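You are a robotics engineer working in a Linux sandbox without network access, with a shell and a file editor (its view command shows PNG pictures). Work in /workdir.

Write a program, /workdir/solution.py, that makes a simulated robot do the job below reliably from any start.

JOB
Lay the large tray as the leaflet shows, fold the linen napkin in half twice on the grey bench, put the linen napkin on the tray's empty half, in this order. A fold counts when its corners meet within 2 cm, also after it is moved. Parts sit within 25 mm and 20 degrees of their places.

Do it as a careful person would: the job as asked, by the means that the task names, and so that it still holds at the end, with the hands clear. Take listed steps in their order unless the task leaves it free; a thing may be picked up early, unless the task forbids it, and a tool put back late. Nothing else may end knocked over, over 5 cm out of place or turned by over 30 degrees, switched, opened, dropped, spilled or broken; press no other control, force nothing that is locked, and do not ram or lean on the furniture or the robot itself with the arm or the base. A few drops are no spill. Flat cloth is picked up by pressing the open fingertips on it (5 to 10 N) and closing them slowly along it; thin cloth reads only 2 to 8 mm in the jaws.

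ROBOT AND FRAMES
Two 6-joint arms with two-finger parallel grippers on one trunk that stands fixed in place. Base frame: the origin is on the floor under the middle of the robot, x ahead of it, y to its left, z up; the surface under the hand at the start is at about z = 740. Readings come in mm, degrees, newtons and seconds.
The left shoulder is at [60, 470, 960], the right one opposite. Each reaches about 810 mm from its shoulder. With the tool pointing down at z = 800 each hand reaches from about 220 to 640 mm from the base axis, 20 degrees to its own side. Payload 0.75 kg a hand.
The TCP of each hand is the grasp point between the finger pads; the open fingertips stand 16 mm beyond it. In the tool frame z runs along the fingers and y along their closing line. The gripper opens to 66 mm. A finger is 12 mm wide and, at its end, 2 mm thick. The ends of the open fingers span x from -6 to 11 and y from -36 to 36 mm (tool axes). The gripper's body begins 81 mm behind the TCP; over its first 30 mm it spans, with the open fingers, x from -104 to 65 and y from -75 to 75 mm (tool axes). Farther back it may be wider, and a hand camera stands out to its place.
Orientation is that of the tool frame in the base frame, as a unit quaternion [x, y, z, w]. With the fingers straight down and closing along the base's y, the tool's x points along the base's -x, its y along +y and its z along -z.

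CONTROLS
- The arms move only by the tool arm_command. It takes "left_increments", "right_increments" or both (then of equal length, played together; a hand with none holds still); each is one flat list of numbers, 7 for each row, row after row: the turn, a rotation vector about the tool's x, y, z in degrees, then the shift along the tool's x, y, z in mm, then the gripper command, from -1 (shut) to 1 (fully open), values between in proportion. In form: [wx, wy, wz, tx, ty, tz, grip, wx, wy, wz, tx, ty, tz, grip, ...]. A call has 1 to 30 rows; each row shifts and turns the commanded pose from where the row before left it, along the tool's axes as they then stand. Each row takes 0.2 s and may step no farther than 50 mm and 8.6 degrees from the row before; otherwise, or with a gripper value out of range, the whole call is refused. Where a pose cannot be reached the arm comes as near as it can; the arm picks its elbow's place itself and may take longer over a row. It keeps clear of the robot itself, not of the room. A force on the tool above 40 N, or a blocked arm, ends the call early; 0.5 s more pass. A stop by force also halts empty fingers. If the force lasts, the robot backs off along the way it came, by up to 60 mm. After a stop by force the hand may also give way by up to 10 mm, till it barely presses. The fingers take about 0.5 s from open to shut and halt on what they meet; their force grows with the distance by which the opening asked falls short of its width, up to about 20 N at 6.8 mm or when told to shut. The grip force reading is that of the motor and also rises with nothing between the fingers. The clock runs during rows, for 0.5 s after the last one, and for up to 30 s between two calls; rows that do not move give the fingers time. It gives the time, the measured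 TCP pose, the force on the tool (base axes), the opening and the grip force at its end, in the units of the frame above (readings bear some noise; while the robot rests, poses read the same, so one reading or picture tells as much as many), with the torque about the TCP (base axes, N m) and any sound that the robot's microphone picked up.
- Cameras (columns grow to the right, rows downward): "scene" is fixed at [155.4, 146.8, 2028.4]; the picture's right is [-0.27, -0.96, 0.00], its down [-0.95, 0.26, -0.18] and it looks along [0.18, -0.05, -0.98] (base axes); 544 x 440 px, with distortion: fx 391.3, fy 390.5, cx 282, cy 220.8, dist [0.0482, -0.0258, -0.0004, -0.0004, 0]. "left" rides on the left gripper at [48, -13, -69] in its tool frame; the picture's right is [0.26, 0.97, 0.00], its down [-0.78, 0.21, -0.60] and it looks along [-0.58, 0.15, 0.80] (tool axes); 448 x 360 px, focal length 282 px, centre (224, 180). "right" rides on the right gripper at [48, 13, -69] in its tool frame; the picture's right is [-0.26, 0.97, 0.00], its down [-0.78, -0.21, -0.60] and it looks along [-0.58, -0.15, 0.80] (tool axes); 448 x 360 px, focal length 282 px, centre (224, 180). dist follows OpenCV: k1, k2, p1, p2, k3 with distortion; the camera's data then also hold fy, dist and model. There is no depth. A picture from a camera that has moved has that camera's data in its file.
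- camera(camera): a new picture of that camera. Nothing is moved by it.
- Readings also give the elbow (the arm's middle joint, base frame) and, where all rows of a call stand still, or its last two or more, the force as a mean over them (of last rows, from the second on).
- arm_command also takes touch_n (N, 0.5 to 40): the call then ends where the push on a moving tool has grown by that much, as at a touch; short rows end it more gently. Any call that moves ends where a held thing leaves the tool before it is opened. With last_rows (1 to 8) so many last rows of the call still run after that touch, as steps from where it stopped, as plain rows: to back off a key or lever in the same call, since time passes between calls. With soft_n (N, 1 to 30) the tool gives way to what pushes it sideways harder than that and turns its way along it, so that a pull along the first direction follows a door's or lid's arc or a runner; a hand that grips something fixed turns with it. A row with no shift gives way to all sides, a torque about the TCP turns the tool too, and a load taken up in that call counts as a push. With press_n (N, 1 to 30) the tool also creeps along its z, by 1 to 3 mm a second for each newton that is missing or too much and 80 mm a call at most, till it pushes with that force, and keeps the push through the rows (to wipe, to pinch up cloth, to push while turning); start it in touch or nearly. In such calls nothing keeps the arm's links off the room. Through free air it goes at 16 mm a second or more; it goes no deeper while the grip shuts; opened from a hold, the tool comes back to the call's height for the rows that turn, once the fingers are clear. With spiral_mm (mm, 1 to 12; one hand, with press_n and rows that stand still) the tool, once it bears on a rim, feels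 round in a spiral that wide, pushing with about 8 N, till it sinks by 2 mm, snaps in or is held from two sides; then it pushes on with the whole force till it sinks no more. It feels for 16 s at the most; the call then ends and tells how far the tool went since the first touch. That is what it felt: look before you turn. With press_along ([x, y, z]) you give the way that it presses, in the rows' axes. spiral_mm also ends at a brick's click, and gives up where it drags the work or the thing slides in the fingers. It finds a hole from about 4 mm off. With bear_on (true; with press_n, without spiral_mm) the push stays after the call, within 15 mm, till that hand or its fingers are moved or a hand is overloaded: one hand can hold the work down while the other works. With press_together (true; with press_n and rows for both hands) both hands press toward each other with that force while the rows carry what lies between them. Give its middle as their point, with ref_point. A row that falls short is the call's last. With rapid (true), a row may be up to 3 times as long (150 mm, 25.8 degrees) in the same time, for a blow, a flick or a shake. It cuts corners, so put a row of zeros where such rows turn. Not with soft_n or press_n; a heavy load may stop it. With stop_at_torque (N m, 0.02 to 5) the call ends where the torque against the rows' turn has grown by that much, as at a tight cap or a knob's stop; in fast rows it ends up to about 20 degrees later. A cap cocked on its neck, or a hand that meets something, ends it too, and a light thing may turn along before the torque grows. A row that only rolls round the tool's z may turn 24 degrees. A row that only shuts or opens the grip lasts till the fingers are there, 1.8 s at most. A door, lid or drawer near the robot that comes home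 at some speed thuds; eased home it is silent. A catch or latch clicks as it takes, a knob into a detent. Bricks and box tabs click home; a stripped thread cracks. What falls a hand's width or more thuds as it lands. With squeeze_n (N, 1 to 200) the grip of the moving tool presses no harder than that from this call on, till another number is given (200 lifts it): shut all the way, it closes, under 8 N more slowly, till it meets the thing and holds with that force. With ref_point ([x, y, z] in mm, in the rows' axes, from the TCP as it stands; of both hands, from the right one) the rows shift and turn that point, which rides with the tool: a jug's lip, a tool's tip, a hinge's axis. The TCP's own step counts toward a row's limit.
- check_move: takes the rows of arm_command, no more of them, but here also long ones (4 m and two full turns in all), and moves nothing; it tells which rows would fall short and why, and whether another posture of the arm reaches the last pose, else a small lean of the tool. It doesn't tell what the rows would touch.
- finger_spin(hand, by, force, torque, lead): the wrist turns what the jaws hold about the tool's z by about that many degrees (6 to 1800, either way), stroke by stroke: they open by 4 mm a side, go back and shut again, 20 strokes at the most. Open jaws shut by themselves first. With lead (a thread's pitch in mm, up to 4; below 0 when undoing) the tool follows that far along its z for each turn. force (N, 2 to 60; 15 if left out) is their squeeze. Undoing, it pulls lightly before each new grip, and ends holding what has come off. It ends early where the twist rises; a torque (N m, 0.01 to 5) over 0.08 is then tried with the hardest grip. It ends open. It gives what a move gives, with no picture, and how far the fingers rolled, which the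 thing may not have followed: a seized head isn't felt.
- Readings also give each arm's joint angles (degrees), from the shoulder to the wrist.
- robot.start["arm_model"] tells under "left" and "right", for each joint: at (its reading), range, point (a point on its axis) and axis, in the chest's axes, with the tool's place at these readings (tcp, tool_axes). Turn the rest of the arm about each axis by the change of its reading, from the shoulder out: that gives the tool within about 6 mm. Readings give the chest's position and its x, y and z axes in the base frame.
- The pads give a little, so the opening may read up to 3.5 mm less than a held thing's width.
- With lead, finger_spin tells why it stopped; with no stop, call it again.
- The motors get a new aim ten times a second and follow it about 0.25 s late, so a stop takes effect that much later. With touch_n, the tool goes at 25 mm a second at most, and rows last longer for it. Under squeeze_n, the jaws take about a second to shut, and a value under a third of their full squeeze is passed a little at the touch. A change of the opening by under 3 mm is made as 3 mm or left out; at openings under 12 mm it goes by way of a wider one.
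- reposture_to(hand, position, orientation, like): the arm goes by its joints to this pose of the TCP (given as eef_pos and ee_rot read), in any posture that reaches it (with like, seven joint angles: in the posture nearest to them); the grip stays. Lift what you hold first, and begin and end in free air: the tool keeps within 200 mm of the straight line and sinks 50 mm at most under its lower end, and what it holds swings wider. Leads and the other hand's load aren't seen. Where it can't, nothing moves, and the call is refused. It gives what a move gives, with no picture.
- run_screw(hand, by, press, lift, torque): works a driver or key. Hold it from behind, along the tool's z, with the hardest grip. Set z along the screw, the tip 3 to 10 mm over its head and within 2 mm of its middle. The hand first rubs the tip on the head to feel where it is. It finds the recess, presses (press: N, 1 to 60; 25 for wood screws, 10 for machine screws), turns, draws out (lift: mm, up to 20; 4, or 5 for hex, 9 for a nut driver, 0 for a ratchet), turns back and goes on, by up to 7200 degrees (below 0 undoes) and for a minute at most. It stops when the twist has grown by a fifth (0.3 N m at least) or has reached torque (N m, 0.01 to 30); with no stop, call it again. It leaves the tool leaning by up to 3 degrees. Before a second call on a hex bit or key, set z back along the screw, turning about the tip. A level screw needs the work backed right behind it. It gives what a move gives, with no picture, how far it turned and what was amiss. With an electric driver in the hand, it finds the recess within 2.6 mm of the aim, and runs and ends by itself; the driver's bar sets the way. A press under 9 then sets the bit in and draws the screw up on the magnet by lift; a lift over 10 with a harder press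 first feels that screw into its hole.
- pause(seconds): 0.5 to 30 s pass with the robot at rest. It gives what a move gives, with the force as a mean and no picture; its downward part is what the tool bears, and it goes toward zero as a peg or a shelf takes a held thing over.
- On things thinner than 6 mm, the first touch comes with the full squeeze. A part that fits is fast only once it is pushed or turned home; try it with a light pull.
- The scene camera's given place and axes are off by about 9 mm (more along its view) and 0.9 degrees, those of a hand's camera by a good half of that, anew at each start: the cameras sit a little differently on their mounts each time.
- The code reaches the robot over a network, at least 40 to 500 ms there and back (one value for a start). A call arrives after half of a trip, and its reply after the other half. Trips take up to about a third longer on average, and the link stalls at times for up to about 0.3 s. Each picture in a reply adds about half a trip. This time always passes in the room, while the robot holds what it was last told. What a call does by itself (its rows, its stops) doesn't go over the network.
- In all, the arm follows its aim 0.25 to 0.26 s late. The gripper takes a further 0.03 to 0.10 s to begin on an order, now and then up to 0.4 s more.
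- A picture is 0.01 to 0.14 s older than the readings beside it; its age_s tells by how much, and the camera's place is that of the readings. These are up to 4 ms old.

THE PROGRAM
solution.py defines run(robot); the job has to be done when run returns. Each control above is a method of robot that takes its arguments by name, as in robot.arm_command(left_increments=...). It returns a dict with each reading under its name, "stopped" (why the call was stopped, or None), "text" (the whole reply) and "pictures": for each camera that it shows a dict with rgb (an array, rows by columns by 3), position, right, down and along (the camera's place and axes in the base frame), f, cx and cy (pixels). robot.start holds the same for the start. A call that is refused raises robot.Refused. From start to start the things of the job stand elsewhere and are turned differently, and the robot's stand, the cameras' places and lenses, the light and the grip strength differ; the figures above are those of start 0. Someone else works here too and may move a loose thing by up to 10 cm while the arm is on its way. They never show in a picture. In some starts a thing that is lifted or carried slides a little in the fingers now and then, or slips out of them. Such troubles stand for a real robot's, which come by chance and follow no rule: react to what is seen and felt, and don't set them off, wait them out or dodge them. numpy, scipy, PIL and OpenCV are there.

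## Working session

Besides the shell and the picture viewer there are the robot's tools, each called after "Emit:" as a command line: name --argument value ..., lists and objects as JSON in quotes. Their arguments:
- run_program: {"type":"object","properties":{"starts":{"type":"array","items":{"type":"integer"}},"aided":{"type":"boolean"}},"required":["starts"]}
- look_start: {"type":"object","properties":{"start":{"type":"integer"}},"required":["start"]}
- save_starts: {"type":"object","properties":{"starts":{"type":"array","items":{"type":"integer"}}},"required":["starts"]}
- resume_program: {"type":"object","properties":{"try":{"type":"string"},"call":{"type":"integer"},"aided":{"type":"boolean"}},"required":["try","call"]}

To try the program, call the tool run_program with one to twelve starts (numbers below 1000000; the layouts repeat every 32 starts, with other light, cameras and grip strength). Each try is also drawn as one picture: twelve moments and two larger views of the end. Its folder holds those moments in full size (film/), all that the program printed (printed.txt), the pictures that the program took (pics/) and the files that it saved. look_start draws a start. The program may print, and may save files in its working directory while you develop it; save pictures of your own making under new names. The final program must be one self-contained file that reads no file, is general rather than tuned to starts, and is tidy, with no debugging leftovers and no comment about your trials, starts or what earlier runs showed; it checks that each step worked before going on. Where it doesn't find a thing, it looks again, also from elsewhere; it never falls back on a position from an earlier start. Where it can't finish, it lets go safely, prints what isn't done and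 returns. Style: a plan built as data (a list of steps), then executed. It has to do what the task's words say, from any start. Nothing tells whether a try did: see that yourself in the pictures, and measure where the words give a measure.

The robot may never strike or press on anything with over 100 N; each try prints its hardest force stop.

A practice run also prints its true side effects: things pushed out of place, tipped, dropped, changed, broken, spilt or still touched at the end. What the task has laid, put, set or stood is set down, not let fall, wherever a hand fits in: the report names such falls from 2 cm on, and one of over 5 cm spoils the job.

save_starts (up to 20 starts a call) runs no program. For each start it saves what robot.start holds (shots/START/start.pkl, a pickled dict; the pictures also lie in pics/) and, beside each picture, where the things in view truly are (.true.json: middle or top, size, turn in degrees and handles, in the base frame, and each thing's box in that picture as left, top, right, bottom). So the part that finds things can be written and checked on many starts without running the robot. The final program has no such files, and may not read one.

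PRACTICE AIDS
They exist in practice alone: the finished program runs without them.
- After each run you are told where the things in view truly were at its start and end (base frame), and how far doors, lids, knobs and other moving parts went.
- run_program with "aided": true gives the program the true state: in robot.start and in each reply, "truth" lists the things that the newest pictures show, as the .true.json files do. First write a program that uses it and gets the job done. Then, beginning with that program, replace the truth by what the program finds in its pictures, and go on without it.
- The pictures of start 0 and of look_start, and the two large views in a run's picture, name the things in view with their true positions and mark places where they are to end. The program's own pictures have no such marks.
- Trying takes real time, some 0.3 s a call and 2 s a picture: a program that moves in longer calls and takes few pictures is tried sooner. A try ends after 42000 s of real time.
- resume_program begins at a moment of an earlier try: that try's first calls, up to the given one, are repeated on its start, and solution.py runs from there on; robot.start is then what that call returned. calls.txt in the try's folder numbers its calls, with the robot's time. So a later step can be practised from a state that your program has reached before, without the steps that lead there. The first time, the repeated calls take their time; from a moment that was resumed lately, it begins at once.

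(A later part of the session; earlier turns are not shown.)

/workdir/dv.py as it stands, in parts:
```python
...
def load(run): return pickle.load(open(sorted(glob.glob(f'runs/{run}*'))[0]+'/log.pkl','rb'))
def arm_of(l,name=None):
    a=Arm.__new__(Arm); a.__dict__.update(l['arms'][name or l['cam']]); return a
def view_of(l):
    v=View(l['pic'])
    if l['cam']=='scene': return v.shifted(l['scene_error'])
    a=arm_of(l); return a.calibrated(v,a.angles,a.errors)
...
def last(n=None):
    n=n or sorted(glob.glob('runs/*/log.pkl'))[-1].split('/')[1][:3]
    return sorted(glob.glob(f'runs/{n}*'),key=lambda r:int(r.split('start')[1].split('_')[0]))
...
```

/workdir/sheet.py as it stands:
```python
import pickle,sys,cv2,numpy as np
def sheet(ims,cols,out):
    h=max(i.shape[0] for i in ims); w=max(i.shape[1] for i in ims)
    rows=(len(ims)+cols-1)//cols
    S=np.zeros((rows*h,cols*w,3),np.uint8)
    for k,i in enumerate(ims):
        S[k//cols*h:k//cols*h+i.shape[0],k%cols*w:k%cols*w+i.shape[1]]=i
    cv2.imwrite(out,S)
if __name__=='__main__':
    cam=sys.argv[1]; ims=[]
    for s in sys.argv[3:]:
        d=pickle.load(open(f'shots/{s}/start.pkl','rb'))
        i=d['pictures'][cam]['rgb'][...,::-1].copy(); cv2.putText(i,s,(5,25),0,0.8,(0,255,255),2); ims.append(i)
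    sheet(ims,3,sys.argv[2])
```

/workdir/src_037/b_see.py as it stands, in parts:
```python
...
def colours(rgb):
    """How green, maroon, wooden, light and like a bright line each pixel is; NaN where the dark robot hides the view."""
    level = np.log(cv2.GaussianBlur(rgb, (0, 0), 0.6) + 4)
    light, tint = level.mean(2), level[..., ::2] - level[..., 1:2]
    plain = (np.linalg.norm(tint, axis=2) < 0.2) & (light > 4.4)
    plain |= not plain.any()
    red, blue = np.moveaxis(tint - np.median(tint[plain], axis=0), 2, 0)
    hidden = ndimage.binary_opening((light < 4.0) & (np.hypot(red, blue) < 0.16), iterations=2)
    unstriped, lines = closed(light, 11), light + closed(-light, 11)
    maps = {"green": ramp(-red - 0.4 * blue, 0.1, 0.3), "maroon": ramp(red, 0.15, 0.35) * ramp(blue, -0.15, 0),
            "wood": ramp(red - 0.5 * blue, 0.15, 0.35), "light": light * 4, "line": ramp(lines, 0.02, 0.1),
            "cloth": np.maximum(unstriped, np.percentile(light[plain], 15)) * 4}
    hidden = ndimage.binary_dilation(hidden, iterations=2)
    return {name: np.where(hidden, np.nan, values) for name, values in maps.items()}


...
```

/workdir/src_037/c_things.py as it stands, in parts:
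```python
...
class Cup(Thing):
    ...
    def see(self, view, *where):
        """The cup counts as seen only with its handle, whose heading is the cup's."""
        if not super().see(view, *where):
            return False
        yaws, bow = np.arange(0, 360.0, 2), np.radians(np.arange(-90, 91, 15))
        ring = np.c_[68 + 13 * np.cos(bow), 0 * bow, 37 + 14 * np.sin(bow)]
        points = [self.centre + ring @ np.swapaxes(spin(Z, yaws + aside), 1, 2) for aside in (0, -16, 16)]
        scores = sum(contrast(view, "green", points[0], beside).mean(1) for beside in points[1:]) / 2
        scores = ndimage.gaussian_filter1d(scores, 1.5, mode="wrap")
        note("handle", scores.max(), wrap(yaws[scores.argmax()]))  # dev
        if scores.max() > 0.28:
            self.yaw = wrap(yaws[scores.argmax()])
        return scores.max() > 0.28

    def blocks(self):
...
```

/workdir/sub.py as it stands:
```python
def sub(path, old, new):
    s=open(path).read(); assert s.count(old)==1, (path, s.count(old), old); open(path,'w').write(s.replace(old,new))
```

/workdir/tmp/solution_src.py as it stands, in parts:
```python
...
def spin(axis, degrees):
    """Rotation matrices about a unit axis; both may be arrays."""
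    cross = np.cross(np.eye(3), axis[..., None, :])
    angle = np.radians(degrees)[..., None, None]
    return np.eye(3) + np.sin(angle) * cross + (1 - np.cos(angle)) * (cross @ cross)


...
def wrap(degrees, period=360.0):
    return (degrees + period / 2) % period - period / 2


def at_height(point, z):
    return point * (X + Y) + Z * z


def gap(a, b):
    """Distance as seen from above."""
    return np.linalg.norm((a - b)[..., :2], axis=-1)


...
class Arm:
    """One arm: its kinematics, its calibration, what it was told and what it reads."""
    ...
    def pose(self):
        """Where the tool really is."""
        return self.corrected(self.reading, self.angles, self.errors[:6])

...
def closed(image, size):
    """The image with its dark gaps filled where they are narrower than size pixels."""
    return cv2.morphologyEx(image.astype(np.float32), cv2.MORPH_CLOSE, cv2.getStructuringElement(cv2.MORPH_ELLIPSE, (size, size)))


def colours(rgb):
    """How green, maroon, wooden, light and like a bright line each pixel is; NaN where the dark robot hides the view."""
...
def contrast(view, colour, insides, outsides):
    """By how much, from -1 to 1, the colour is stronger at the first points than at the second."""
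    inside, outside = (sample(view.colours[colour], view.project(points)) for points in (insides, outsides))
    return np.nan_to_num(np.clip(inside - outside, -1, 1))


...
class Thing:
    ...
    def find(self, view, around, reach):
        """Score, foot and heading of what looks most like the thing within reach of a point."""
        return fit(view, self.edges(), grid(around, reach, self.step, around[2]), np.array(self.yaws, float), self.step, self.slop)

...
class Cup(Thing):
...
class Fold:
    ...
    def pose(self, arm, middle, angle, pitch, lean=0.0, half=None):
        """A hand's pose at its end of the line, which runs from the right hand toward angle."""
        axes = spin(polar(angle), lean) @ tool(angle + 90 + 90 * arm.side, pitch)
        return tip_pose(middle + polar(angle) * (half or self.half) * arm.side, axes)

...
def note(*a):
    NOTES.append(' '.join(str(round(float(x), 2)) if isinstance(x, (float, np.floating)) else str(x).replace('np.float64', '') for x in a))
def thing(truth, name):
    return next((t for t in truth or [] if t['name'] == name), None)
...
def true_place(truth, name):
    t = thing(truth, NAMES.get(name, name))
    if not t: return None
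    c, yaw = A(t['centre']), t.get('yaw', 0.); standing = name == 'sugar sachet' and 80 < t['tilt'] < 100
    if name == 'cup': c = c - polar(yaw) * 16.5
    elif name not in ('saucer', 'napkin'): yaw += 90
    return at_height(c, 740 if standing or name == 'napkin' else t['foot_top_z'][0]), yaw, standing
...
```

View /workdir/tmp/b.png

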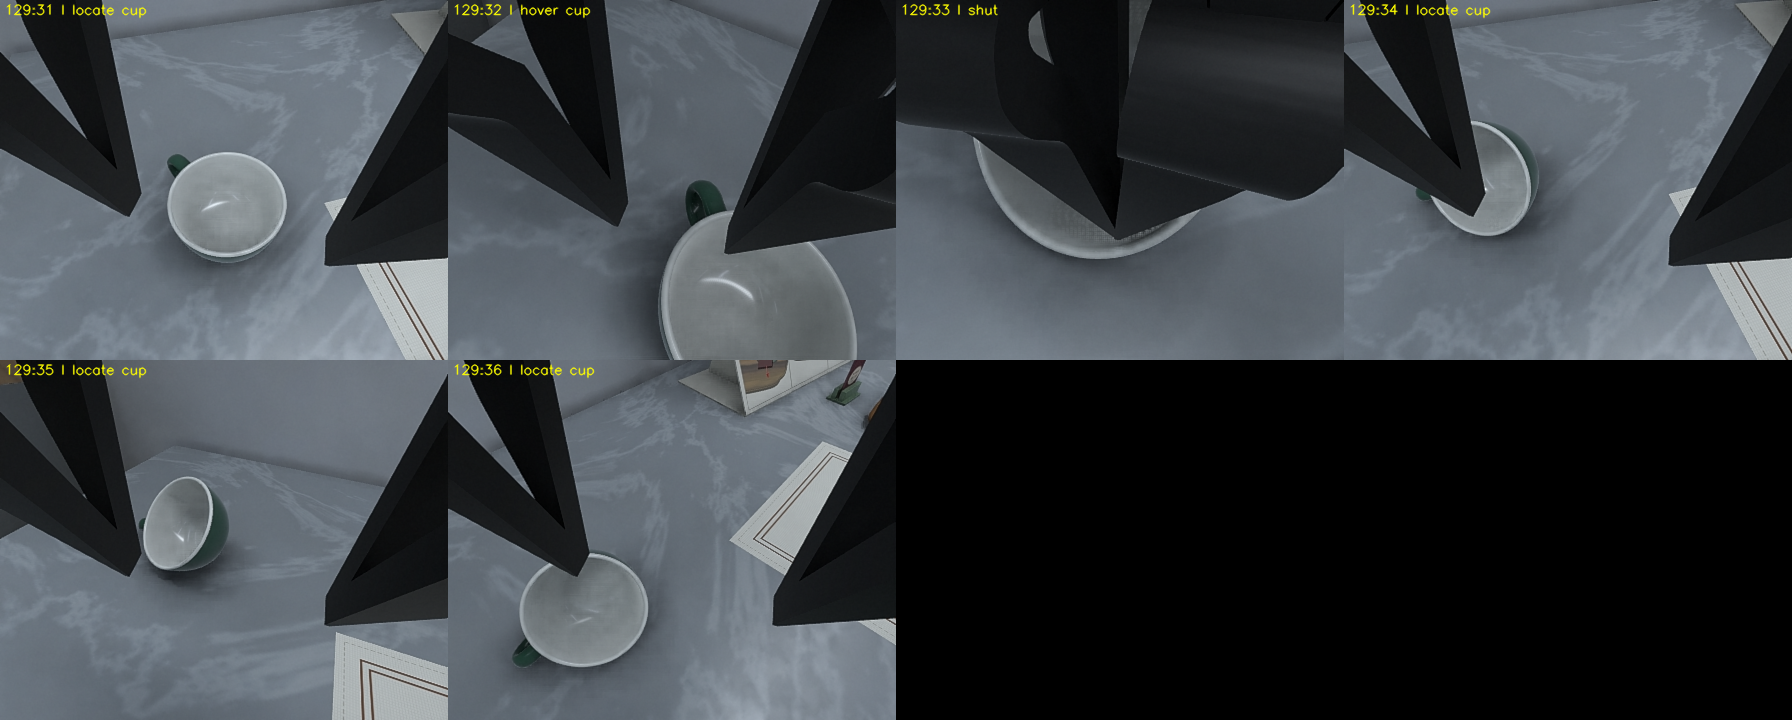

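View /workdir/tmp/c.png

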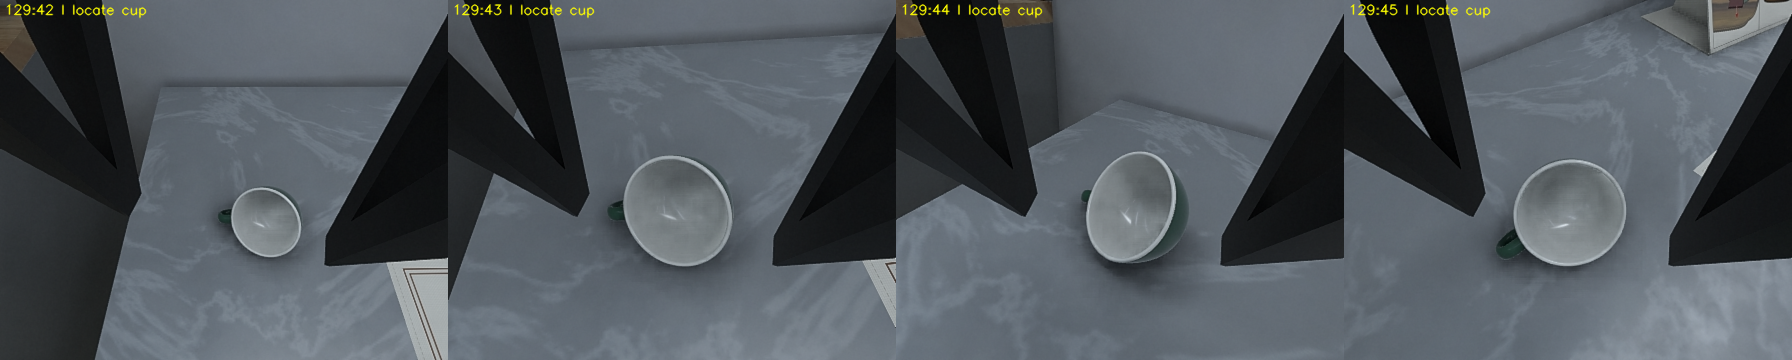

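View /workdir/tmp/a.png

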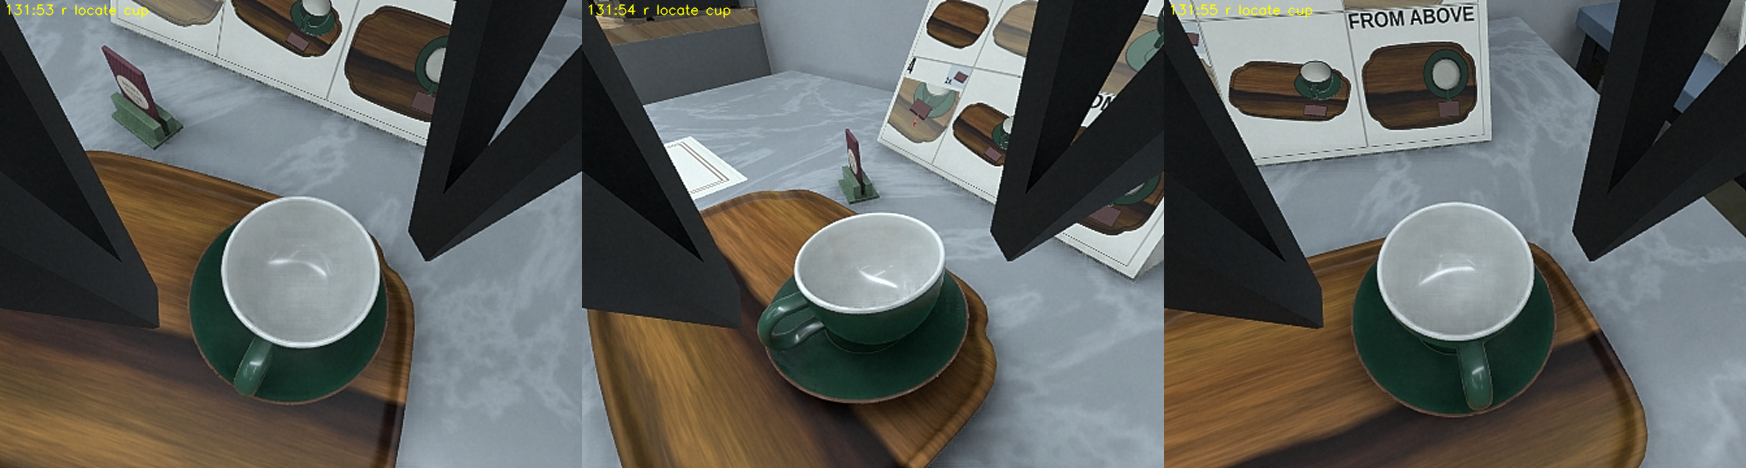

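```bash
cd /workdir && cat dv.py && python3 - <<'E'
from dv import *
L=pickle.load(open('runs/037_start129/log.pkl','rb'))
for i in range(30,47):
    t=thing(L[i]['truth'],'green cup')
    print(i,L[i]['tag'],t and {k:v for k,v in t.items() if k not in('name','box')})
E
sed -n '/^7[0-9]/p;/^8[0-9]/p' runs/037_start129/calls.txt | cut -c1-200 | head -30
```

```text
import glob,sys,time
src=''.join(open(f).read() for f in sorted(glob.glob('src/*.py')))
src=src.replace('__CAL__','{}').replace('__STATE__','None')
exec(compile(src,'solution_src','exec'))
open('tmp/solution_src.py','w').write(src)
from sheet import sheet
def load(run): return pickle.load(open(sorted(glob.glob(f'runs/{run}*'))[0]+'/log.pkl','rb'))
def arm_of(l,name=None):
    a=Arm.__new__(Arm); a.__dict__.update(l['arms'][name or l['cam']]); return a
def view_of(l):
    v=View(l['pic'])
    if l['cam']=='scene': return v.shifted(l['scene_error'])
    a=arm_of(l); return a.calibrated(v,a.angles,a.errors)
def canvas(v,sc=1):
    return cv2.resize(v.rgb[...,::-1].astype(np.uint8),None,fx=sc,fy=sc,interpolation=cv2.INTER_CUBIC)
def dots(im,px,col=(0,0,255),sc=1,r=1):
    for p in np.reshape(px,(-1,2)):
        if np.all(np.abs(p)<3000): cv2.circle(im,tuple(np.int32(((p+.5)*sc-.5)*16)),int(r*16),col,-1,cv2.LINE_AA,4)
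def last(n=None):
    n=n or sorted(glob.glob('runs/*/log.pkl'))[-1].split('/')[1][:3]
    return sorted(glob.glob(f'runs/{n}*'),key=lambda r:int(r.split('start')[1].split('_')[0]))
def logs(n=None): return [(r.split('start')[1],pickle.load(open(r+'/log.pkl','rb'))) for r in last(n) if glob.glob(r+'/log.pkl')]
def tile(l,sc,label=''):
    im=l['pic']['rgb'][...,::-1].copy()
    im=cv2.rotate(im,cv2.ROTATE_180) if l['cam']!='scene' else cv2.resize(im,(448,360),interpolation=cv2.INTER_AREA)
    im=cv2.resize(im,None,fx=sc,fy=sc,interpolation=cv2.INTER_AREA if sc<1 else cv2.INTER_CUBIC)
    cv2.putText(im,f"{label} {l['cam'][0]} {l['tag']}",(4,14),0,0.45,(0,255,255),1,cv2.LINE_AA); return im
30 locate tray {'centre': [594.0, 213.0, 771.0], 'size': [137.0, 104.0, 63.0], 'yaw': 32.0, 'tilt': 0, 'foot_top_z': [740.0, 803.0], 'handles': [[648.0, 246.0, 777.0]]}
31 locate cup {'centre': [594.0, 213.0, 771.0], 'size': [137.0, 104.0, 63.0], 'yaw': 32.0, 'tilt': 0, 'foot_top_z': [740.0, 803.0], 'handles': [[648.0, 246.0, 777.0]]}
32 hover cup {'centre': [594.0, 213.0, 771.0], 'size': [137.0, 104.0, 63.0], 'yaw': 32.0, 'tilt': 0, 'foot_top_z': [740.0, 803.0], 'handles': [[648.0, 246.0, 777.0]]}
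33 shut {'centre': [628.0, 276.0, 776.0], 'size': [137.0, 104.0, 63.0], 'yaw': 69.0, 'tilt': 52, 'foot_top_z': [703.0, 849.0], 'handles': [[647.0, 336.0, 766.0]]}
34 locate cup {'centre': [629.0, 283.0, 773.0], 'size': [137.0, 104.0, 63.0], 'yaw': 77.0, 'tilt': 52, 'foot_top_z': [692.0, 855.0], 'handles': [[638.0, 342.0, 753.0]]}
35 locate cup {'centre': [629.0, 283.0, 773.0], 'size': [137.0, 104.0, 63.0], 'yaw': 77.0, 'tilt': 52, 'foot_top_z': [692.0, 855.0], 'handles': [[638.0, 342.0, 753.0]]}
36 locate cup {'centre': [629.0, 283.0, 773.0], 'size': [137.0, 104.0, 63.0], 'yaw': 77.0, 'tilt': 52, 'foot_top_z': [692.0, 855.0], 'handles': [[638.0, 342.0, 753.0]]}
37 locate cup {'centre': [629.0, 283.0, 773.0], 'size': [137.0, 104.0, 63.0], 'yaw': 77.0, 'tilt': 52, 'foot_top_z': [692.0, 855.0], 'handles': [[638.0, 342.0, 753.0]]}
38 locate cup {'centre': [629.0, 283.0, 773.0], 'size': [137.0, 104.0, 63.0], 'yaw': 77.0, 'tilt': 52, 'foot_top_z': [692.0, 855.0], 'handles': [[638.0, 342.0, 753.0]]}
39 locate cup {'centre': [629.0, 283.0, 773.0], 'size': [137.0, 104.0, 63.0], 'yaw': 77.0, 'tilt': 52, 'foot_top_z': [692.0, 855.0], 'handles': [[638.0, 342.0, 753.0]]}
40 locate cup {'centre': [629.0, 283.0, 773.0], 'size': [137.0, 104.0, 63.0], 'yaw': 77.0, 'tilt': 52, 'foot_top_z': [692.0, 855.0], 'handles': [[638.0, 342.0, 753.0]]}
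41 locate cup {'centre': [629.0, 283.0, 773.0], 'size': [137.0, 104.0, 63.0], 'yaw': 77.0, 'tilt': 52, 'foot_top_z': [692.0, 855.0], 'handles': [[638.0, 342.0, 753.0]]}
42 locate cup {'centre': [629.0, 283.0, 773.0], 'size': [137.0, 104.0, 63.0], 'yaw': 77.0, 'tilt': 52, 'foot_top_z': [692.0, 855.0], 'handles': [[638.0, 342.0, 753.0]]}
43 locate cup {'centre': [629.0, 283.0, 773.0], 'size': [137.0, 104.0, 63.0], 'yaw': 77.0, 'tilt': 52, 'foot_top_z': [692.0, 855.0], 'handles': [[638.0, 342.0, 753.0]]}
44 locate cup {'centre': [629.0, 283.0, 773.0], 'size': [137.0, 104.0, 63.0], 'yaw': 77.0, 'tilt': 52, 'foot_top_z': [692.0, 855.0], 'handles': [[638.0, 342.0, 753.0]]}
45 locate cup {'centre': [629.0, 283.0, 773.0], 'size': [137.0, 104.0, 63.0], 'yaw': 77.0, 'tilt': 52, 'foot_top_z': [692.0, 855.0], 'handles': [[638.0, 342.0, 753.0]]}
46 final {'centre': [629.0, 283.0, 773.0], 'size': [137.0, 104.0, 63.0], 'yaw': 77.0, 'tilt': 52, 'foot_top_z': [692.0, 855.0], 'handles': [[638.0, 342.0, 753.0]]}
70 172.8 s arm_command
71 172.8 s camera
72 175.3 s arm_command
73 175.4 s camera
74 176.9 s arm_command
75 178.0 s arm_command
76 179.2 s arm_command
77 185.2 s arm_command
78 185.3 s camera
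79 189.0 s arm_command
80 189.1 s camera
81 192.7 s arm_command
82 196.3 s arm_command
83 196.3 s camera
84 200.4 s arm_command
85 200.5 s camera
86 202.2 s arm_command
87 204.0 s arm_command
88 205.7 s arm_command
89 205.8 s camera
```

```bash
cd /workdir && python3 - <<'E'
from dv import *
C=pickle.load(open('runs/037_start129/calls.pkl','rb'))
for c in C:
    r=c['reply']
    if 192<r['time_s']<212:
        a=Arm.__new__(Arm); a.__dict__.update(c['arms']['left'])
        print(r['time_s'],c['moved'],a.pose[0],a.pose[1][:,2].round(2),a.pose[1][:,1].round(2),'F',a.force,r['left_torque'],'w',a.width,[ (k,v) for k,v in r.items() if 'sound' in k or 'heard' in k],r['stopped'])
print(r.keys())
E
ls runs/037_start129 runs/037_start129/film; grep -h "hover \(cup\|saucer\|sugar\)" runs/03[0-7]*/notes.txt | awk '{print $2,$3}' | sort | awk '{c[$1]++} END{for(k in c)print k,c[k]}'
```

```text
192.7 ['right'] [ 195.2  469.6 1059.2] [ 0. -0. -1.] [-0.  1. -0.] F [ 1.5 -0.4 -0.2] [0.03, -0.03, 0.03] w 24.5 [] None
196.3 ['left'] [502.8 218.8 941.9] [-0.1  0.  -1. ] [0.5 0.9 0. ] F [-12.7   7.2  -2.5] [0.11, 0.23, 0.0] w 66.0 [] None
200.4 ['left'] [580.  268.1 869.3] [-0.  -0.2 -1. ] [-0.   1.  -0.2] F [ 2.  -0.8  3.8] [0.13, 0.19, -0.12] w 36.0 [] None
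202.2 ['left'] [577.7 261.2 825.8] [-0.  -0.2 -1. ] [-0.   1.  -0.2] F [ 4.3 -0.6  3.4] [0.1, 0.26, -0.04] w 36.0 [] None
204.0 ['left'] [585.1 253.9 822. ] [ 0.  -0.2 -1. ] [-0.   1.  -0.2] F [-15.9   8.9  25.3] [0.71, 0.62, -0.03] w 36.2 [] None
205.7 ['left'] [578.6 249.8 794.3] [ 0.  -0.2 -1. ] [ 0.   1.  -0.2] F [-1.4  1.3  6.7] [0.07, 0.08, -0.05] w 0.0 [] None
207.2 ['left'] [577.9 250.  792.9] [ 0.  -0.2 -1. ] [ 0.   1.  -0.2] F [-7.8  2.8  2.4] [0.02, -0.27, 0.04] w 24.0 [] None
208.8 ['left'] [568.7 258.5 791.7] [-0.1 -0.2 -1. ] [-0.   1.  -0.2] F [-3.5  1.1 -4.5] [-0.09, -0.22, 0.07] w 24.0 [] None
210.2 ['left'] [570.6 268.2 831.7] [-0.1 -0.2 -1. ] [ 0.   1.  -0.2] F [-2.2  0.7 -4.9] [-0.06, -0.18, 0.07] w 24.0 [] None
dict_keys(['stopped', 'time_s', 'left_eef_pos', 'left_ee_rot', 'left_contact_force', 'left_mean force', 'left_torque', 'left_width', 'left_finger_force', 'left_joint angles', 'left_elbow', 'right_eef_pos', 'right_ee_rot', 'right_contact_force', 'right_mean force', 'right_torque', 'right_width', 'right_finger_force', 'right_joint angles', 'right_elbow', "left joints allow a turn about the tool's z of", 'chest position', 'chest axes'])
runs/037_start129:
calls.pkl
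calls.txt
film
film.png
log.pkl
notes.txt
pics
printed.txt
solution.py

runs/037_start129/film:
00_0s.png
01_15s.png
02_39s.png
03_54s.png
04_84s.png
05_107s.png
06_125s.png
07_158s.png
08_189s.png
09_225s.png
10_253s.png
11_273s.png
saucer 169
sugar 44
cup 138
17 11
18 31
19 7
20 10
21 2
22 4
23 14
24 7
25 19
26 3
27 3
28 6
29 2
30 22
31 4
32 14
33 3
34 5
35 11
36 4
37 14
38 3
39 10
40 3
41 2
42 8
43 3
44 5
45 4
46 3
47 1
48 1
49 2
50 1
51 2
52 2
53 1
56 1
61 1
65 1
70 1
```

```bash
cd /workdir && cat > t44.py <<'E'
# unexplained moves of things between consecutive pictures
from dv import *
for run in sys.argv[1:]:
  for r in last(run):
    try: L=pickle.load(open(r+'/log.pkl','rb'))
    except Exception: continue
    s=r.split('start')[1]
    for name in ('green cup','green saucer','sugar sachet','linen napkin','large wooden tray','sugar holder'):
        prev=None
        for i,l in enumerate(L):
            t=thing(l['truth'],name)
            if not t: continue
            if prev is not None:
                j,p=prev; d=gap(A(t['centre']),A(p['centre']))
                tags=[x['tag'] for x in L[j:i+1]]
                if d>14 and not any(k in x for x in tags[1:] for k in ('over','down','hang','laid','drawn','pinch','slid') if not x.startswith('hover')) and not any(k==tags[0] for k in ('over','hang','laid','pinch','shut')):
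                    ds=[[round(min(np.linalg.norm(arm_of(L[k],a).pose[0]-A(p['centre'])) for a in('left','right'))) ] for k in (j,i)]
                    print(run,s,'L',int(s)%32,name,j,i,tags[0],'->',tags[-1],'moved',round(d),'hand dist',ds, 'tilt',t.get('tilt'))
            prev=i,t
E
python3 t44.py 028 029 030 031 032 033 034 035 036 037 2>&1 | tail -40
```

```text
028 0 L 0 green cup 14 15 hover cup -> shut moved 94 hand dist [[111], [44]] tilt 0
028 4 L 4 linen napkin 37 38 down -> locate sugar sachet moved 17 hand dist [[98], [210]] tilt None
028 7 L 7 sugar sachet 34 35 hover sugar sachet -> shut moved 30 hand dist [[101], [29]] tilt 0
028 7 L 7 sugar sachet 37 38 hover sugar sachet -> shut moved 30 hand dist [[105], [29]] tilt 0
028 7 L 7 linen napkin 34 35 hover sugar sachet -> shut moved 26 hand dist [[124], [128]] tilt None
028 7 L 7 linen napkin 37 38 hover sugar sachet -> shut moved 17 hand dist [[123], [120]] tilt None
028 7 L 7 linen napkin 40 41 hover sugar sachet -> shut moved 26 hand dist [[106], [112]] tilt None
028 15 L 15 linen napkin 15 16 down -> locate saucer moved 14 hand dist [[57], [219]] tilt None
029 1 L 1 green cup 29 30 locate cup -> hover cup moved 91 hand dist [[189], [110]] tilt 0
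029 4 L 4 green cup 22 23 locate cup -> hover cup moved 97 hand dist [[185], [134]] tilt 0
029 6 L 6 linen napkin 61 62 drawn -> locate napkin moved 14 hand dist [[49], [310]] tilt None
029 10 L 10 linen napkin 69 70 drawn -> locate napkin moved 16 hand dist [[40], [312]] tilt None
030 15 L 15 linen napkin 76 77 drawn -> locate napkin moved 20 hand dist [[51], [315]] tilt None
030 32 L 0 green saucer 16 17 locate saucer -> hover saucer moved 79 hand dist [[217], [133]] tilt 0
030 33 L 1 linen napkin 68 69 drawn -> locate napkin moved 14 hand dist [[44], [313]] tilt None
030 34 L 2 linen napkin 67 68 drawn -> locate napkin moved 14 hand dist [[35], [318]] tilt None
030 36 L 4 linen napkin 61 62 drawn -> locate napkin moved 19 hand dist [[31], [314]] tilt None
030 37 L 5 linen napkin 66 67 drawn -> locate napkin moved 16 hand dist [[37], [318]] tilt None
030 38 L 6 green cup 23 24 hover cup -> shut moved 89 hand dist [[124], [66]] tilt 28
030 38 L 6 green cup 39 40 down -> locate cup moved 39 hand dist [[45], [190]] tilt 52
031 47 L 15 green cup 31 32 locate cup -> hover cup moved 75 hand dist [[187], [113]] tilt 0
031 65 L 1 green cup 32 33 hover cup -> shut moved 87 hand dist [[109], [43]] tilt 0
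033 15 L 15 linen napkin 23 24 lifted -> spread moved 17 hand dist [[127], [120]] tilt None
033 15 L 15 linen napkin 24 25 spread -> spread moved 15 hand dist [[121], [121]] tilt None
034 0 L 0 linen napkin 23 24 pull -> pulled moved 63 hand dist [[144], [191]] tilt None
034 2 L 2 linen napkin 30 31 pull -> pulled moved 83 hand dist [[95], [170]] tilt None
034 5 L 5 linen napkin 32 33 pull -> pulled moved 71 hand dist [[92], [160]] tilt None
034 7 L 7 linen napkin 22 23 pull -> pulled moved 62 hand dist [[154], [203]] tilt None
034 11 L 11 linen napkin 30 31 pull -> pulled moved 68 hand dist [[94], [160]] tilt None
034 15 L 15 linen napkin 30 31 pull -> pulled moved 74 hand dist [[94], [160]] tilt None
036 96 L 0 green cup 31 32 hover cup -> shut moved 76 hand dist [[117], [56]] tilt 0
036 109 L 13 green saucer 18 19 locate saucer -> hover saucer moved 89 hand dist [[208], [134]] tilt 0
037 129 L 1 green cup 32 33 hover cup -> shut moved 72 hand dist [[114], [46]] tilt 52
037 136 L 8 green cup 24 25 locate cup -> hover cup moved 62 hand dist [[183], [110]] tilt 0
```

```bash
cd /workdir && cat > t45.py <<'E'
# handle scores on all logged cup pictures
from dv import *
import os
if not os.path.exists('tmp/cups.pkl'):
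    out=[]
    for run in '029 030 031 036 037'.split():
      for r in last(run):
        try: L=pickle.load(open(r+'/log.pkl','rb'))
        except Exception: continue
        for i,l in enumerate(L):
            t=thing(l['truth'],'green cup')
            if l['tag']=='locate cup' and l['cam']!='scene' and t and t['tilt']<12: out.append((run+'/'+r.split('start')[1]+':'+str(i),l))
    pickle.dump(out,open('tmp/cups.pkl','wb'))
res=[]
for name,l in pickle.load(open('tmp/cups.pkl','rb')):
    v=view_of(l); p=true_place(l['truth'],'cup'); c=Cup(); z=p[0][2]; z=740 if z<744 else 748 if z<750.5 else 755
    sc,cen,_=c.find(v,at_height(p[0],z),20)
    if sc<c.least: continue
    g,li=v.colours['green'],v.colours['light']
    for k in (0,5,9):
        m=(closed(np.nan_to_num(g),k) if k else g)>0.5
        v.colours['glaze%d'%k]=np.where(m,li,0*li)
    yaws, bow = np.arange(0, 360.0, 2), np.radians(np.arange(-90, 91, 15))
    ring = np.c_[68 + 13 * np.cos(bow), 0 * bow, 37 + 14 * np.sin(bow)]
    points = [cen + ring @ np.swapaxes(spin(Z, yaws + aside), 1, 2) for aside in (0, -16, 16)]
    row=[]
    for col in ('green','glaze0','glaze5','glaze9'):
        s = sum(contrast(v, col, points[0], b).mean(1) for b in points[1:]) / 2
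        s = ndimage.gaussian_filter1d(s, 1.5, mode="wrap"); e=abs(wrap(yaws-p[1]))
        row.append((s[e<=12].max(), s[e>20].max(), wrap(yaws[s.argmax()]-p[1])))
    res.append((name,z,A(row)))
pickle.dump(res,open('tmp/handles.pkl','wb'))
np.set_printoptions(precision=2)
for z in (740,748,755):
    R=A([r for n,zz,r in res if zz==z]); print(z,len(R))
    for k in range(R.shape[1]): print('  ',k,'true',np.percentile(R[:,k,0],[0,5,10,25,50]),'false',np.percentile(R[:,k,1],[50,90,95,100]),'wrong best',(R[:,k,1]>R[:,k,0]).sum(),'err sd',np.std(R[R[:,k,1]<R[:,k,0],k,2]).round(1))
for n,z,r in res:
    if r[0,0]<0.35 or r[2,0]<0.4: print(n,z,r[:,:2].tolist().__repr__()[:0],r[:,:2].round(2).tolist())
E
python3 t45.py
```

```text
740 145
   0 true [0.08 0.33 0.44 0.59 0.69] false [0.   0.   0.02 0.18] wrong best 0 err sd 1.6
   1 true [0.13 0.37 0.5  0.64 0.74] false [0.   0.   0.01 0.21] wrong best 1 err sd 1.8
   2 true [0.15 0.37 0.52 0.64 0.75] false [0.   0.   0.03 0.26] wrong best 0 err sd 2.2
   3 true [0.15 0.37 0.53 0.64 0.76] false [0.   0.   0.01 0.26] wrong best 0 err sd 1.9
748 5
   0 true [0.56 0.57 0.57 0.58 0.68] false [0.   0.28 0.38 0.47] wrong best 0 err sd 1.2
   1 true [0.59 0.62 0.64 0.73 0.73] false [0.   0.35 0.47 0.58] wrong best 0 err sd 1.4
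   2 true [0.61 0.64 0.66 0.75 0.76] false [0.   0.35 0.47 0.58] wrong best 0 err sd 1.0
   3 true [0.63 0.64 0.65 0.7  0.76] false [0.   0.35 0.47 0.58] wrong best 0 err sd 1.0
755 66
   0 true [0.02 0.06 0.21 0.36 0.49] false [0.05 0.2  0.25 0.33] wrong best 7 err sd 1.0
   1 true [0.35 0.58 0.75 0.8  0.82] false [0.19 0.36 0.43 0.56] wrong best 2 err sd 1.2
   2 true [0.42 0.59 0.76 0.81 0.85] false [0.19 0.36 0.43 0.55] wrong best 0 err sd 1.5
   3 true [0.42 0.63 0.88 0.91 0.93] false [0.19 0.34 0.43 0.47] wrong best 0 err sd 1.2
029/0:33 740  [[0.38, 0.03], [0.4, 0.03], [0.38, 0.1], [0.4, 0.07]]
029/2:34 740  [[0.29, 0.12], [0.33, 0.16], [0.35, 0.2], [0.32, 0.2]]
029/3:37 755  [[0.19, 0.03], [0.85, 0.22], [0.86, 0.22], [0.95, 0.22]]
029/3:38 755  [[0.27, 0.25], [0.55, 0.56], [0.57, 0.55], [0.57, 0.47]]
029/5:35 740  [[0.32, 0.0], [0.37, 0.0], [0.37, 0.0], [0.37, 0.0]]
030/15:43 740  [[0.08, 0.0], [0.15, 0.0], [0.15, 0.0], [0.15, 0.0]]
030/32:44 755  [[0.34, 0.06], [0.81, 0.25], [0.82, 0.25], [0.93, 0.25]]
030/34:32 740  [[0.17, 0.0], [0.17, 0.0], [0.17, 0.0], [0.15, 0.0]]
031/41:36 740  [[0.15, 0.08], [0.13, 0.14], [0.16, 0.16], [0.26, 0.07]]
036/111:35 740  [[0.27, 0.18], [0.32, 0.21], [0.32, 0.26], [0.32, 0.26]]
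036/111:42 740  [[0.15, 0.0], [0.23, 0.0], [0.23, 0.0], [0.23, 0.0]]
037/131:53 755  [[0.06, 0.15], [0.86, 0.39], [0.87, 0.39], [0.95, 0.39]]
037/131:54 755  [[0.24, 0.25], [0.38, 0.36], [0.45, 0.36], [0.44, 0.34]]
037/131:55 755  [[0.06, 0.2], [0.76, 0.44], [0.84, 0.44], [0.93, 0.44]]
037/131:57 755  [[0.12, 0.13], [0.82, 0.27], [0.87, 0.27], [0.95, 0.27]]
037/131:58 755  [[0.25, 0.24], [0.35, 0.36], [0.42, 0.36], [0.42, 0.33]]
037/131:59 755  [[0.04, 0.2], [0.79, 0.41], [0.87, 0.41], [0.94, 0.41]]
037/133:39 755  [[0.32, 0.11], [0.76, 0.32], [0.8, 0.32], [0.9, 0.32]]
037/140:33 755  [[0.03, 0.22], [0.76, 0.47], [0.78, 0.47], [0.89, 0.47]]
037/140:34 755  [[0.02, 0.33], [0.66, 0.43], [0.66, 0.43], [0.78, 0.43]]
037/140:40 755  [[0.27, 0.07], [0.85, 0.18], [0.93, 0.18], [0.93, 0.18]]
037/140:41 755  [[0.31, 0.25], [0.36, 0.3], [0.45, 0.3], [0.45, 0.3]]
037/142:35 740  [[0.26, 0.0], [0.31, 0.0], [0.31, 0.0], [0.31, 0.0]]
```

```bash
cd /workdir && python3 - <<'E'
from sub import sub
sub('src/b_see.py', '''    hidden = ndimage.binary_dilation(hidden, iterations=2)
''', '''    maps["glaze"] = maps["light"] * (closed(maps["green"], 9) > 0.5)
    hidden = ndimage.binary_dilation(hidden, iterations=2)
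''')
sub('src/c_things.py', '''        scores = sum(contrast(view, "green", points[0], beside).mean(1) for beside in points[1:]) / 2
        scores = ndimage.gaussian_filter1d(scores, 1.5, mode="wrap")
        note("handle", scores.max(), wrap(yaws[scores.argmax()]))  # dev
        if scores.max() > 0.28:
            self.yaw = wrap(yaws[scores.argmax()])
        return scores.max() > 0.28
''', '''        scores = sum(contrast(view, "glaze", points[0], beside).mean(1) for beside in points[1:]) / 2
        scores = ndimage.gaussian_filter1d(scores, 1.5, mode="wrap")
        yaw = wrap(yaws[scores.argmax()])
        clear = scores.max() > scores[np.abs(wrap(yaws - yaw)) > 20].max() + 0.2
        note("handle", scores.max(), yaw, clear)  # dev
        if clear:
            self.yaw = yaw
        return clear
''')
E
for s in 135 142; do echo == $s; sed -n '/RESULT lay the sugar/,/RESULT make the napkin.s corners meet [0-9]/p' runs/037_start$s/notes.txt | grep -vE "^(see|tilts|above|ERR)" | cut -c1-230; done
```

```text
== 135
RESULT lay the sugar sachet in front of the saucer 296.3 
pic 45 right locate napkin None
corners [[580.2, -7.8], [300.4, -17.4], [310.3, -296.8], [590.1, -288.1]] [15 17 16 16]
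  napkin seen [[305, -15, 740], [315, -295, 740], [595, -285, 740], [585, -5, 740]] 740.0 1.0 [[305, -15], [315, -295], [595, -285], [585, -5]]
plan fold [ 444.9 -152.5  740. ] 91.87 to [ 400. -120.  740.] 165.0 [ 16. -30.  10.] [ -4. -30. -20.] ease 5.12 run 145.0 half 124.0
pic 46 left hover napkin None
as seen [0.3 0.  0. ] 34 64
pic 47 right hover napkin None
as seen [-0.5  1.1  0. ] 43 64
REL pinch l level -0.0 0.1 shift -0.6 0.9 z 0.5 F 16 w 0.0 None
REL pinch r level -0.0 0.0 shift -0.1 1.3 z -0.7 F 18 w 1.3 None
pic 48 left pinch None
pic 49 right pinch None
  napkin pinch [[333, -13, 740], [340, -293, 740], [565, -288, 740], [558, -8, 740]] 751.0 0.83 [[333, -13], [340, -293], [565, -288], [558, -8]]
REL pinch l level -0.0 0.0 shift 1.1 1.0 z 0.7 F 10 w 1.7 None
pic 50 left pinch None
  napkin pinch [[354, -3, 740], [331, -283, 740], [563, -286, 740], [544, -6, 740]] 755.0 0.79 [[354, -3], [331, -283], [563, -286], [544, -6]]
REL up 1.7 1.1 None
pic 51 right hang None
REL laid 1.7 1.1 None
pic 52 right laid None
  napkin laid [[286, 11, 740], [528, -93, 742], [564, -48, 748], [293, 14, 741]] 756.0 0.41 [[273, -81], [541, -153], [564, -48], [286, 11]]
pic 53 right locate napkin None
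corners [[569.9, -44.2], [283.0, 13.9], [269.0, -96.0], [540.9, -156.2]] [19 18 18 18]
  napkin seen [[288, 10, 740], [528, -93, 742], [565, -46, 746], [295, 13, 741]] 756.0 0.42 [[275, -90], [539, -156], [565, -46], [288, 10]]
RESULT fold the napkin in half 372.2 [8.0, 60.0, 60.0, 8.0]
pic 54 right locate napkin None
corners [[568.9, -44.5], [283.2, 13.6], [269.1, -96.9], [541.5, -155.7]] [20 18 17 17]
  napkin seen [[288, 10, 740], [528, -93, 742], [565, -46, 746], [295, 13, 741]] 756.0 0.42 [[275, -90], [539, -156], [565, -46], [288, 10]]
plan fold [414.5 -70.6 740. ] 78.18 to [470.   0. 740.] 90.0 [36. 30. 10.] [36. 30. 10.] ease 9.0 run 230.0 half 43.89
pic 55 left hover napkin None
as seen [-0.5 -7.1  0. ] 23 47
pic 56 right locate napkin None
corners [[568.5, -44.3], [283.5, 13.7], [269.0, -96.5], [541.3, -156.3]] [20 18 18 19]
  napkin seen [[288, 10, 740], [528, -93, 742], [565, -46, 746], [295, 13, 741]] 756.0 0.42 [[275, -90], [539, -156], [565, -46], [288, 10]]
plan fold [414.3 -70.7 740. ] 78.07 to [470.   0. 740.] 90.0 [36. 30. 10.] [36. 30. 10.] ease 9.0 run 230.0 half 43.79
pic 57 left hover napkin None
as seen [ 0.4 -5.1  0. ] 25 48
pic 58 right hover napkin None
as seen [5.1 1.8 0. ] 30 48
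REL pinch l level 0.1 -0.0 shift 0.8 1.3 z 1.8 F 18 w 2.1 None
REL pinch r level 0.0 0.1 shift 1.9 2.2 z 2.3 F 18 w 2.1 None
pic 59 left pinch None
pic 60 right pinch None
  napkin pinch [[324, 8, 740], [496, -76, 741], [531, -31, 741], [332, 10, 741]] 763.0 0.32 [[307, -91], [514, -140], [531, -31], [324, 8]]
REL up 1.9 1.9 None
pic 61 right hang None
REL laid 1.9 1.9 None
pic 62 right laid None
  napkin laid [[364, 62, 740], [397, 10, 747], [380, 68, 740], [373, 66, 740]] 769.0 0.17 [[364, -37], [476, -54], [475, 62], [364, 62]]
pic 63 right locate napkin None
corners [[491.1, 63.4], [362.1, 70.1], [358.3, -35.6], [488.8, -55.1]] [19 18 17 15]
  napkin seen [[366, 66, 740], [396, 12, 747], [379, 70, 740], [378, 71, 740]] 759.0 0.19 [[364, -33], [486, -54], [494, 55], [366, 66]]
RESULT fold the napkin in half again 453.5 62
plan corner left 45.32 0.0 -90.0 16.0 9.0
plan corner left 45.32 0.0 -90.0 0.0 9.0
pic 64 left tips None
RESULT tips 14.98 true 62
RESULT make the napkin's corners meet 462.5 62
== 142
RESULT lay the sugar sachet in front of the saucer 295.2 
pic 50 right locate napkin None
corners [[522.6, 79.6], [243.3, 97.2], [225.1, -181.3], [504.6, -200.2]] [17 10 16 16]
  napkin seen [[245, 97, 740], [225, -183, 740], [505, -203, 740], [525, 77, 740]] 740.0 1.0 [[225, -183], [505, -203], [525, 77], [245, 97]]
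plan fold [373.8 -51.  740. ] 86.25 to [400.  20. 740.] 5.0 [ -4.  30. -30.] [12. 30. 20.] ease 9.0 run 185.0 half 123.76
pic 51 left hover napkin None
as seen [-0. -0.  0.] 41 59
pic 52 right hover napkin None
as seen [0.1 0.2 0. ] 39 59
REL pinch l level 0.0 0.2 shift 1.0 0.4 z 0.3 F 13 w 0.0 None
REL pinch r level 0.2 -0.1 shift 0.3 -0.3 z -0.0 F 19 w 0.0 None
pic 53 left pinch None
pic 54 right pinch None
  napkin pinch [[271, 97, 740], [246, -182, 740], [477, -203, 740], [503, 76, 740]] 744.0 0.86 [[246, -182], [477, -203], [503, 76], [271, 97]]
STOP 332.8 stopped in row 5 (left hand): the held thing left the tool; the commanded pose is now the measured one [('left', [379.0, 76.0, 780.0], [0.0, 0.0, -0.0]), ('right', [366.0, -174.0, 786.0], [-4.0, -2.0, -1.0])]
REL pinch l level 0.0 0.0 shift -0.5 -0.6 z 0.3 F 19 w 1.9 None
REL pinch r level -0.0 -0.3 shift -0.0 -0.4 z -0.3 F 14 w 1.7 None
pic 55 left pinch None
pic 56 right pinch None
  napkin pinch [[283, 100, 740], [260, -179, 744], [452, -198, 740], [482, 81, 740]] 751.0 0.73 [[260, -179], [452, -198], [482, 81], [283, 100]]
REL up 1.9 1.4 None
pic 57 right hang None
lean changed left 1.2 -8.0 [-6.   4.1]
lean changed left 1.3 -4.0 [-6.   2.6]
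REL laid 1.7 1.4 None
pic 58 right laid None
  napkin laid [[546, 122, 740], [266, 109, 740], [263, 91, 740], [542, 103, 740]] 763.0 0.38 [[266, 109], [270, 7], [545, 22], [546, 122]]
pic 59 right locate napkin None
corners [[547.6, 119.0], [260.2, 110.8], [272.0, 3.2], [550.9, 11.8]] [20 16 19 20]
  napkin seen [[550, 115, 740], [270, 108, 740], [265, 89, 740], [545, 101, 740]] 757.0 0.41 [[270, 108], [273, -2], [547, 6], [550, 115]]
RESULT fold the napkin in half 370.6 [15.0, 20.0, 20.0, 15.0]
pic 60 right locate napkin None
corners [[548.0, 119.4], [260.4, 110.5], [272.4, 2.9], [550.8, 11.6]] [20 16 19 20]
  napkin seen [[550, 115, 740], [270, 108, 740], [265, 89, 740], [545, 101, 740]] 757.0 0.41 [[270, 108], [273, -2], [547, 6], [550, 115]]
plan fold [405.9  61.2 740. ] 91.78 to [470.   0. 740.] 90.0 [36. 30. 10.] [36. 30. 10.] ease 9.0 run 230.0 half 40.81
pic 61 left hover napkin None
as seen [-0.1  1.1  0. ] 21 40
pic 62 right hover napkin None
as seen [-0.6 -0.2  0. ] 34 40
REL pinch l level 0.1 0.1 shift 2.1 3.0 z 2.5 F 19 w 1.7 None
REL pinch r level -0.0 0.0 shift 0.2 1.8 z 1.6 F 17 w 2.2 None
pic 63 left pinch None
pic 64 right pinch None
  napkin pinch [[516, 122, 740], [304, 102, 741], [288, 76, 740], [521, 99, 740]] 763.0 0.33 [[304, 102], [311, -10], [522, 15], [516, 122]]
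REL up 1.7 1.9 None
pic 65 right hang None
REL laid 1.7 1.9 None
pic 66 right laid None
  napkin laid [[368, 51, 740], [371, 45, 746], [354, 18, 751], [358, 18, 750]] 768.0 0.17 [[368, 51], [372, -67], [472, -66], [473, 51]]
pic 67 right locate napkin None
corners [[495.2, 54.1], [365.3, 53.0], [368.8, -60.8], [490.5, -60.3]] [20 12 19 20]
  napkin seen [[369, 51, 740], [375, 43, 746], [358, 17, 751], [359, 18, 751]] 760.0 0.19 [[369, 51], [376, -68], [485, -62], [495, 48]]
RESULT fold the napkin in half again 421.6 37
plan corner left 47.85 0.0 -90.0 16.0 9.0
plan corner left 47.85 0.0 -90.0 0.0 9.0
pic 68 left tips None
RESULT tips 10.78 true 37
RESULT make the napkin's corners meet 430.5 37
```

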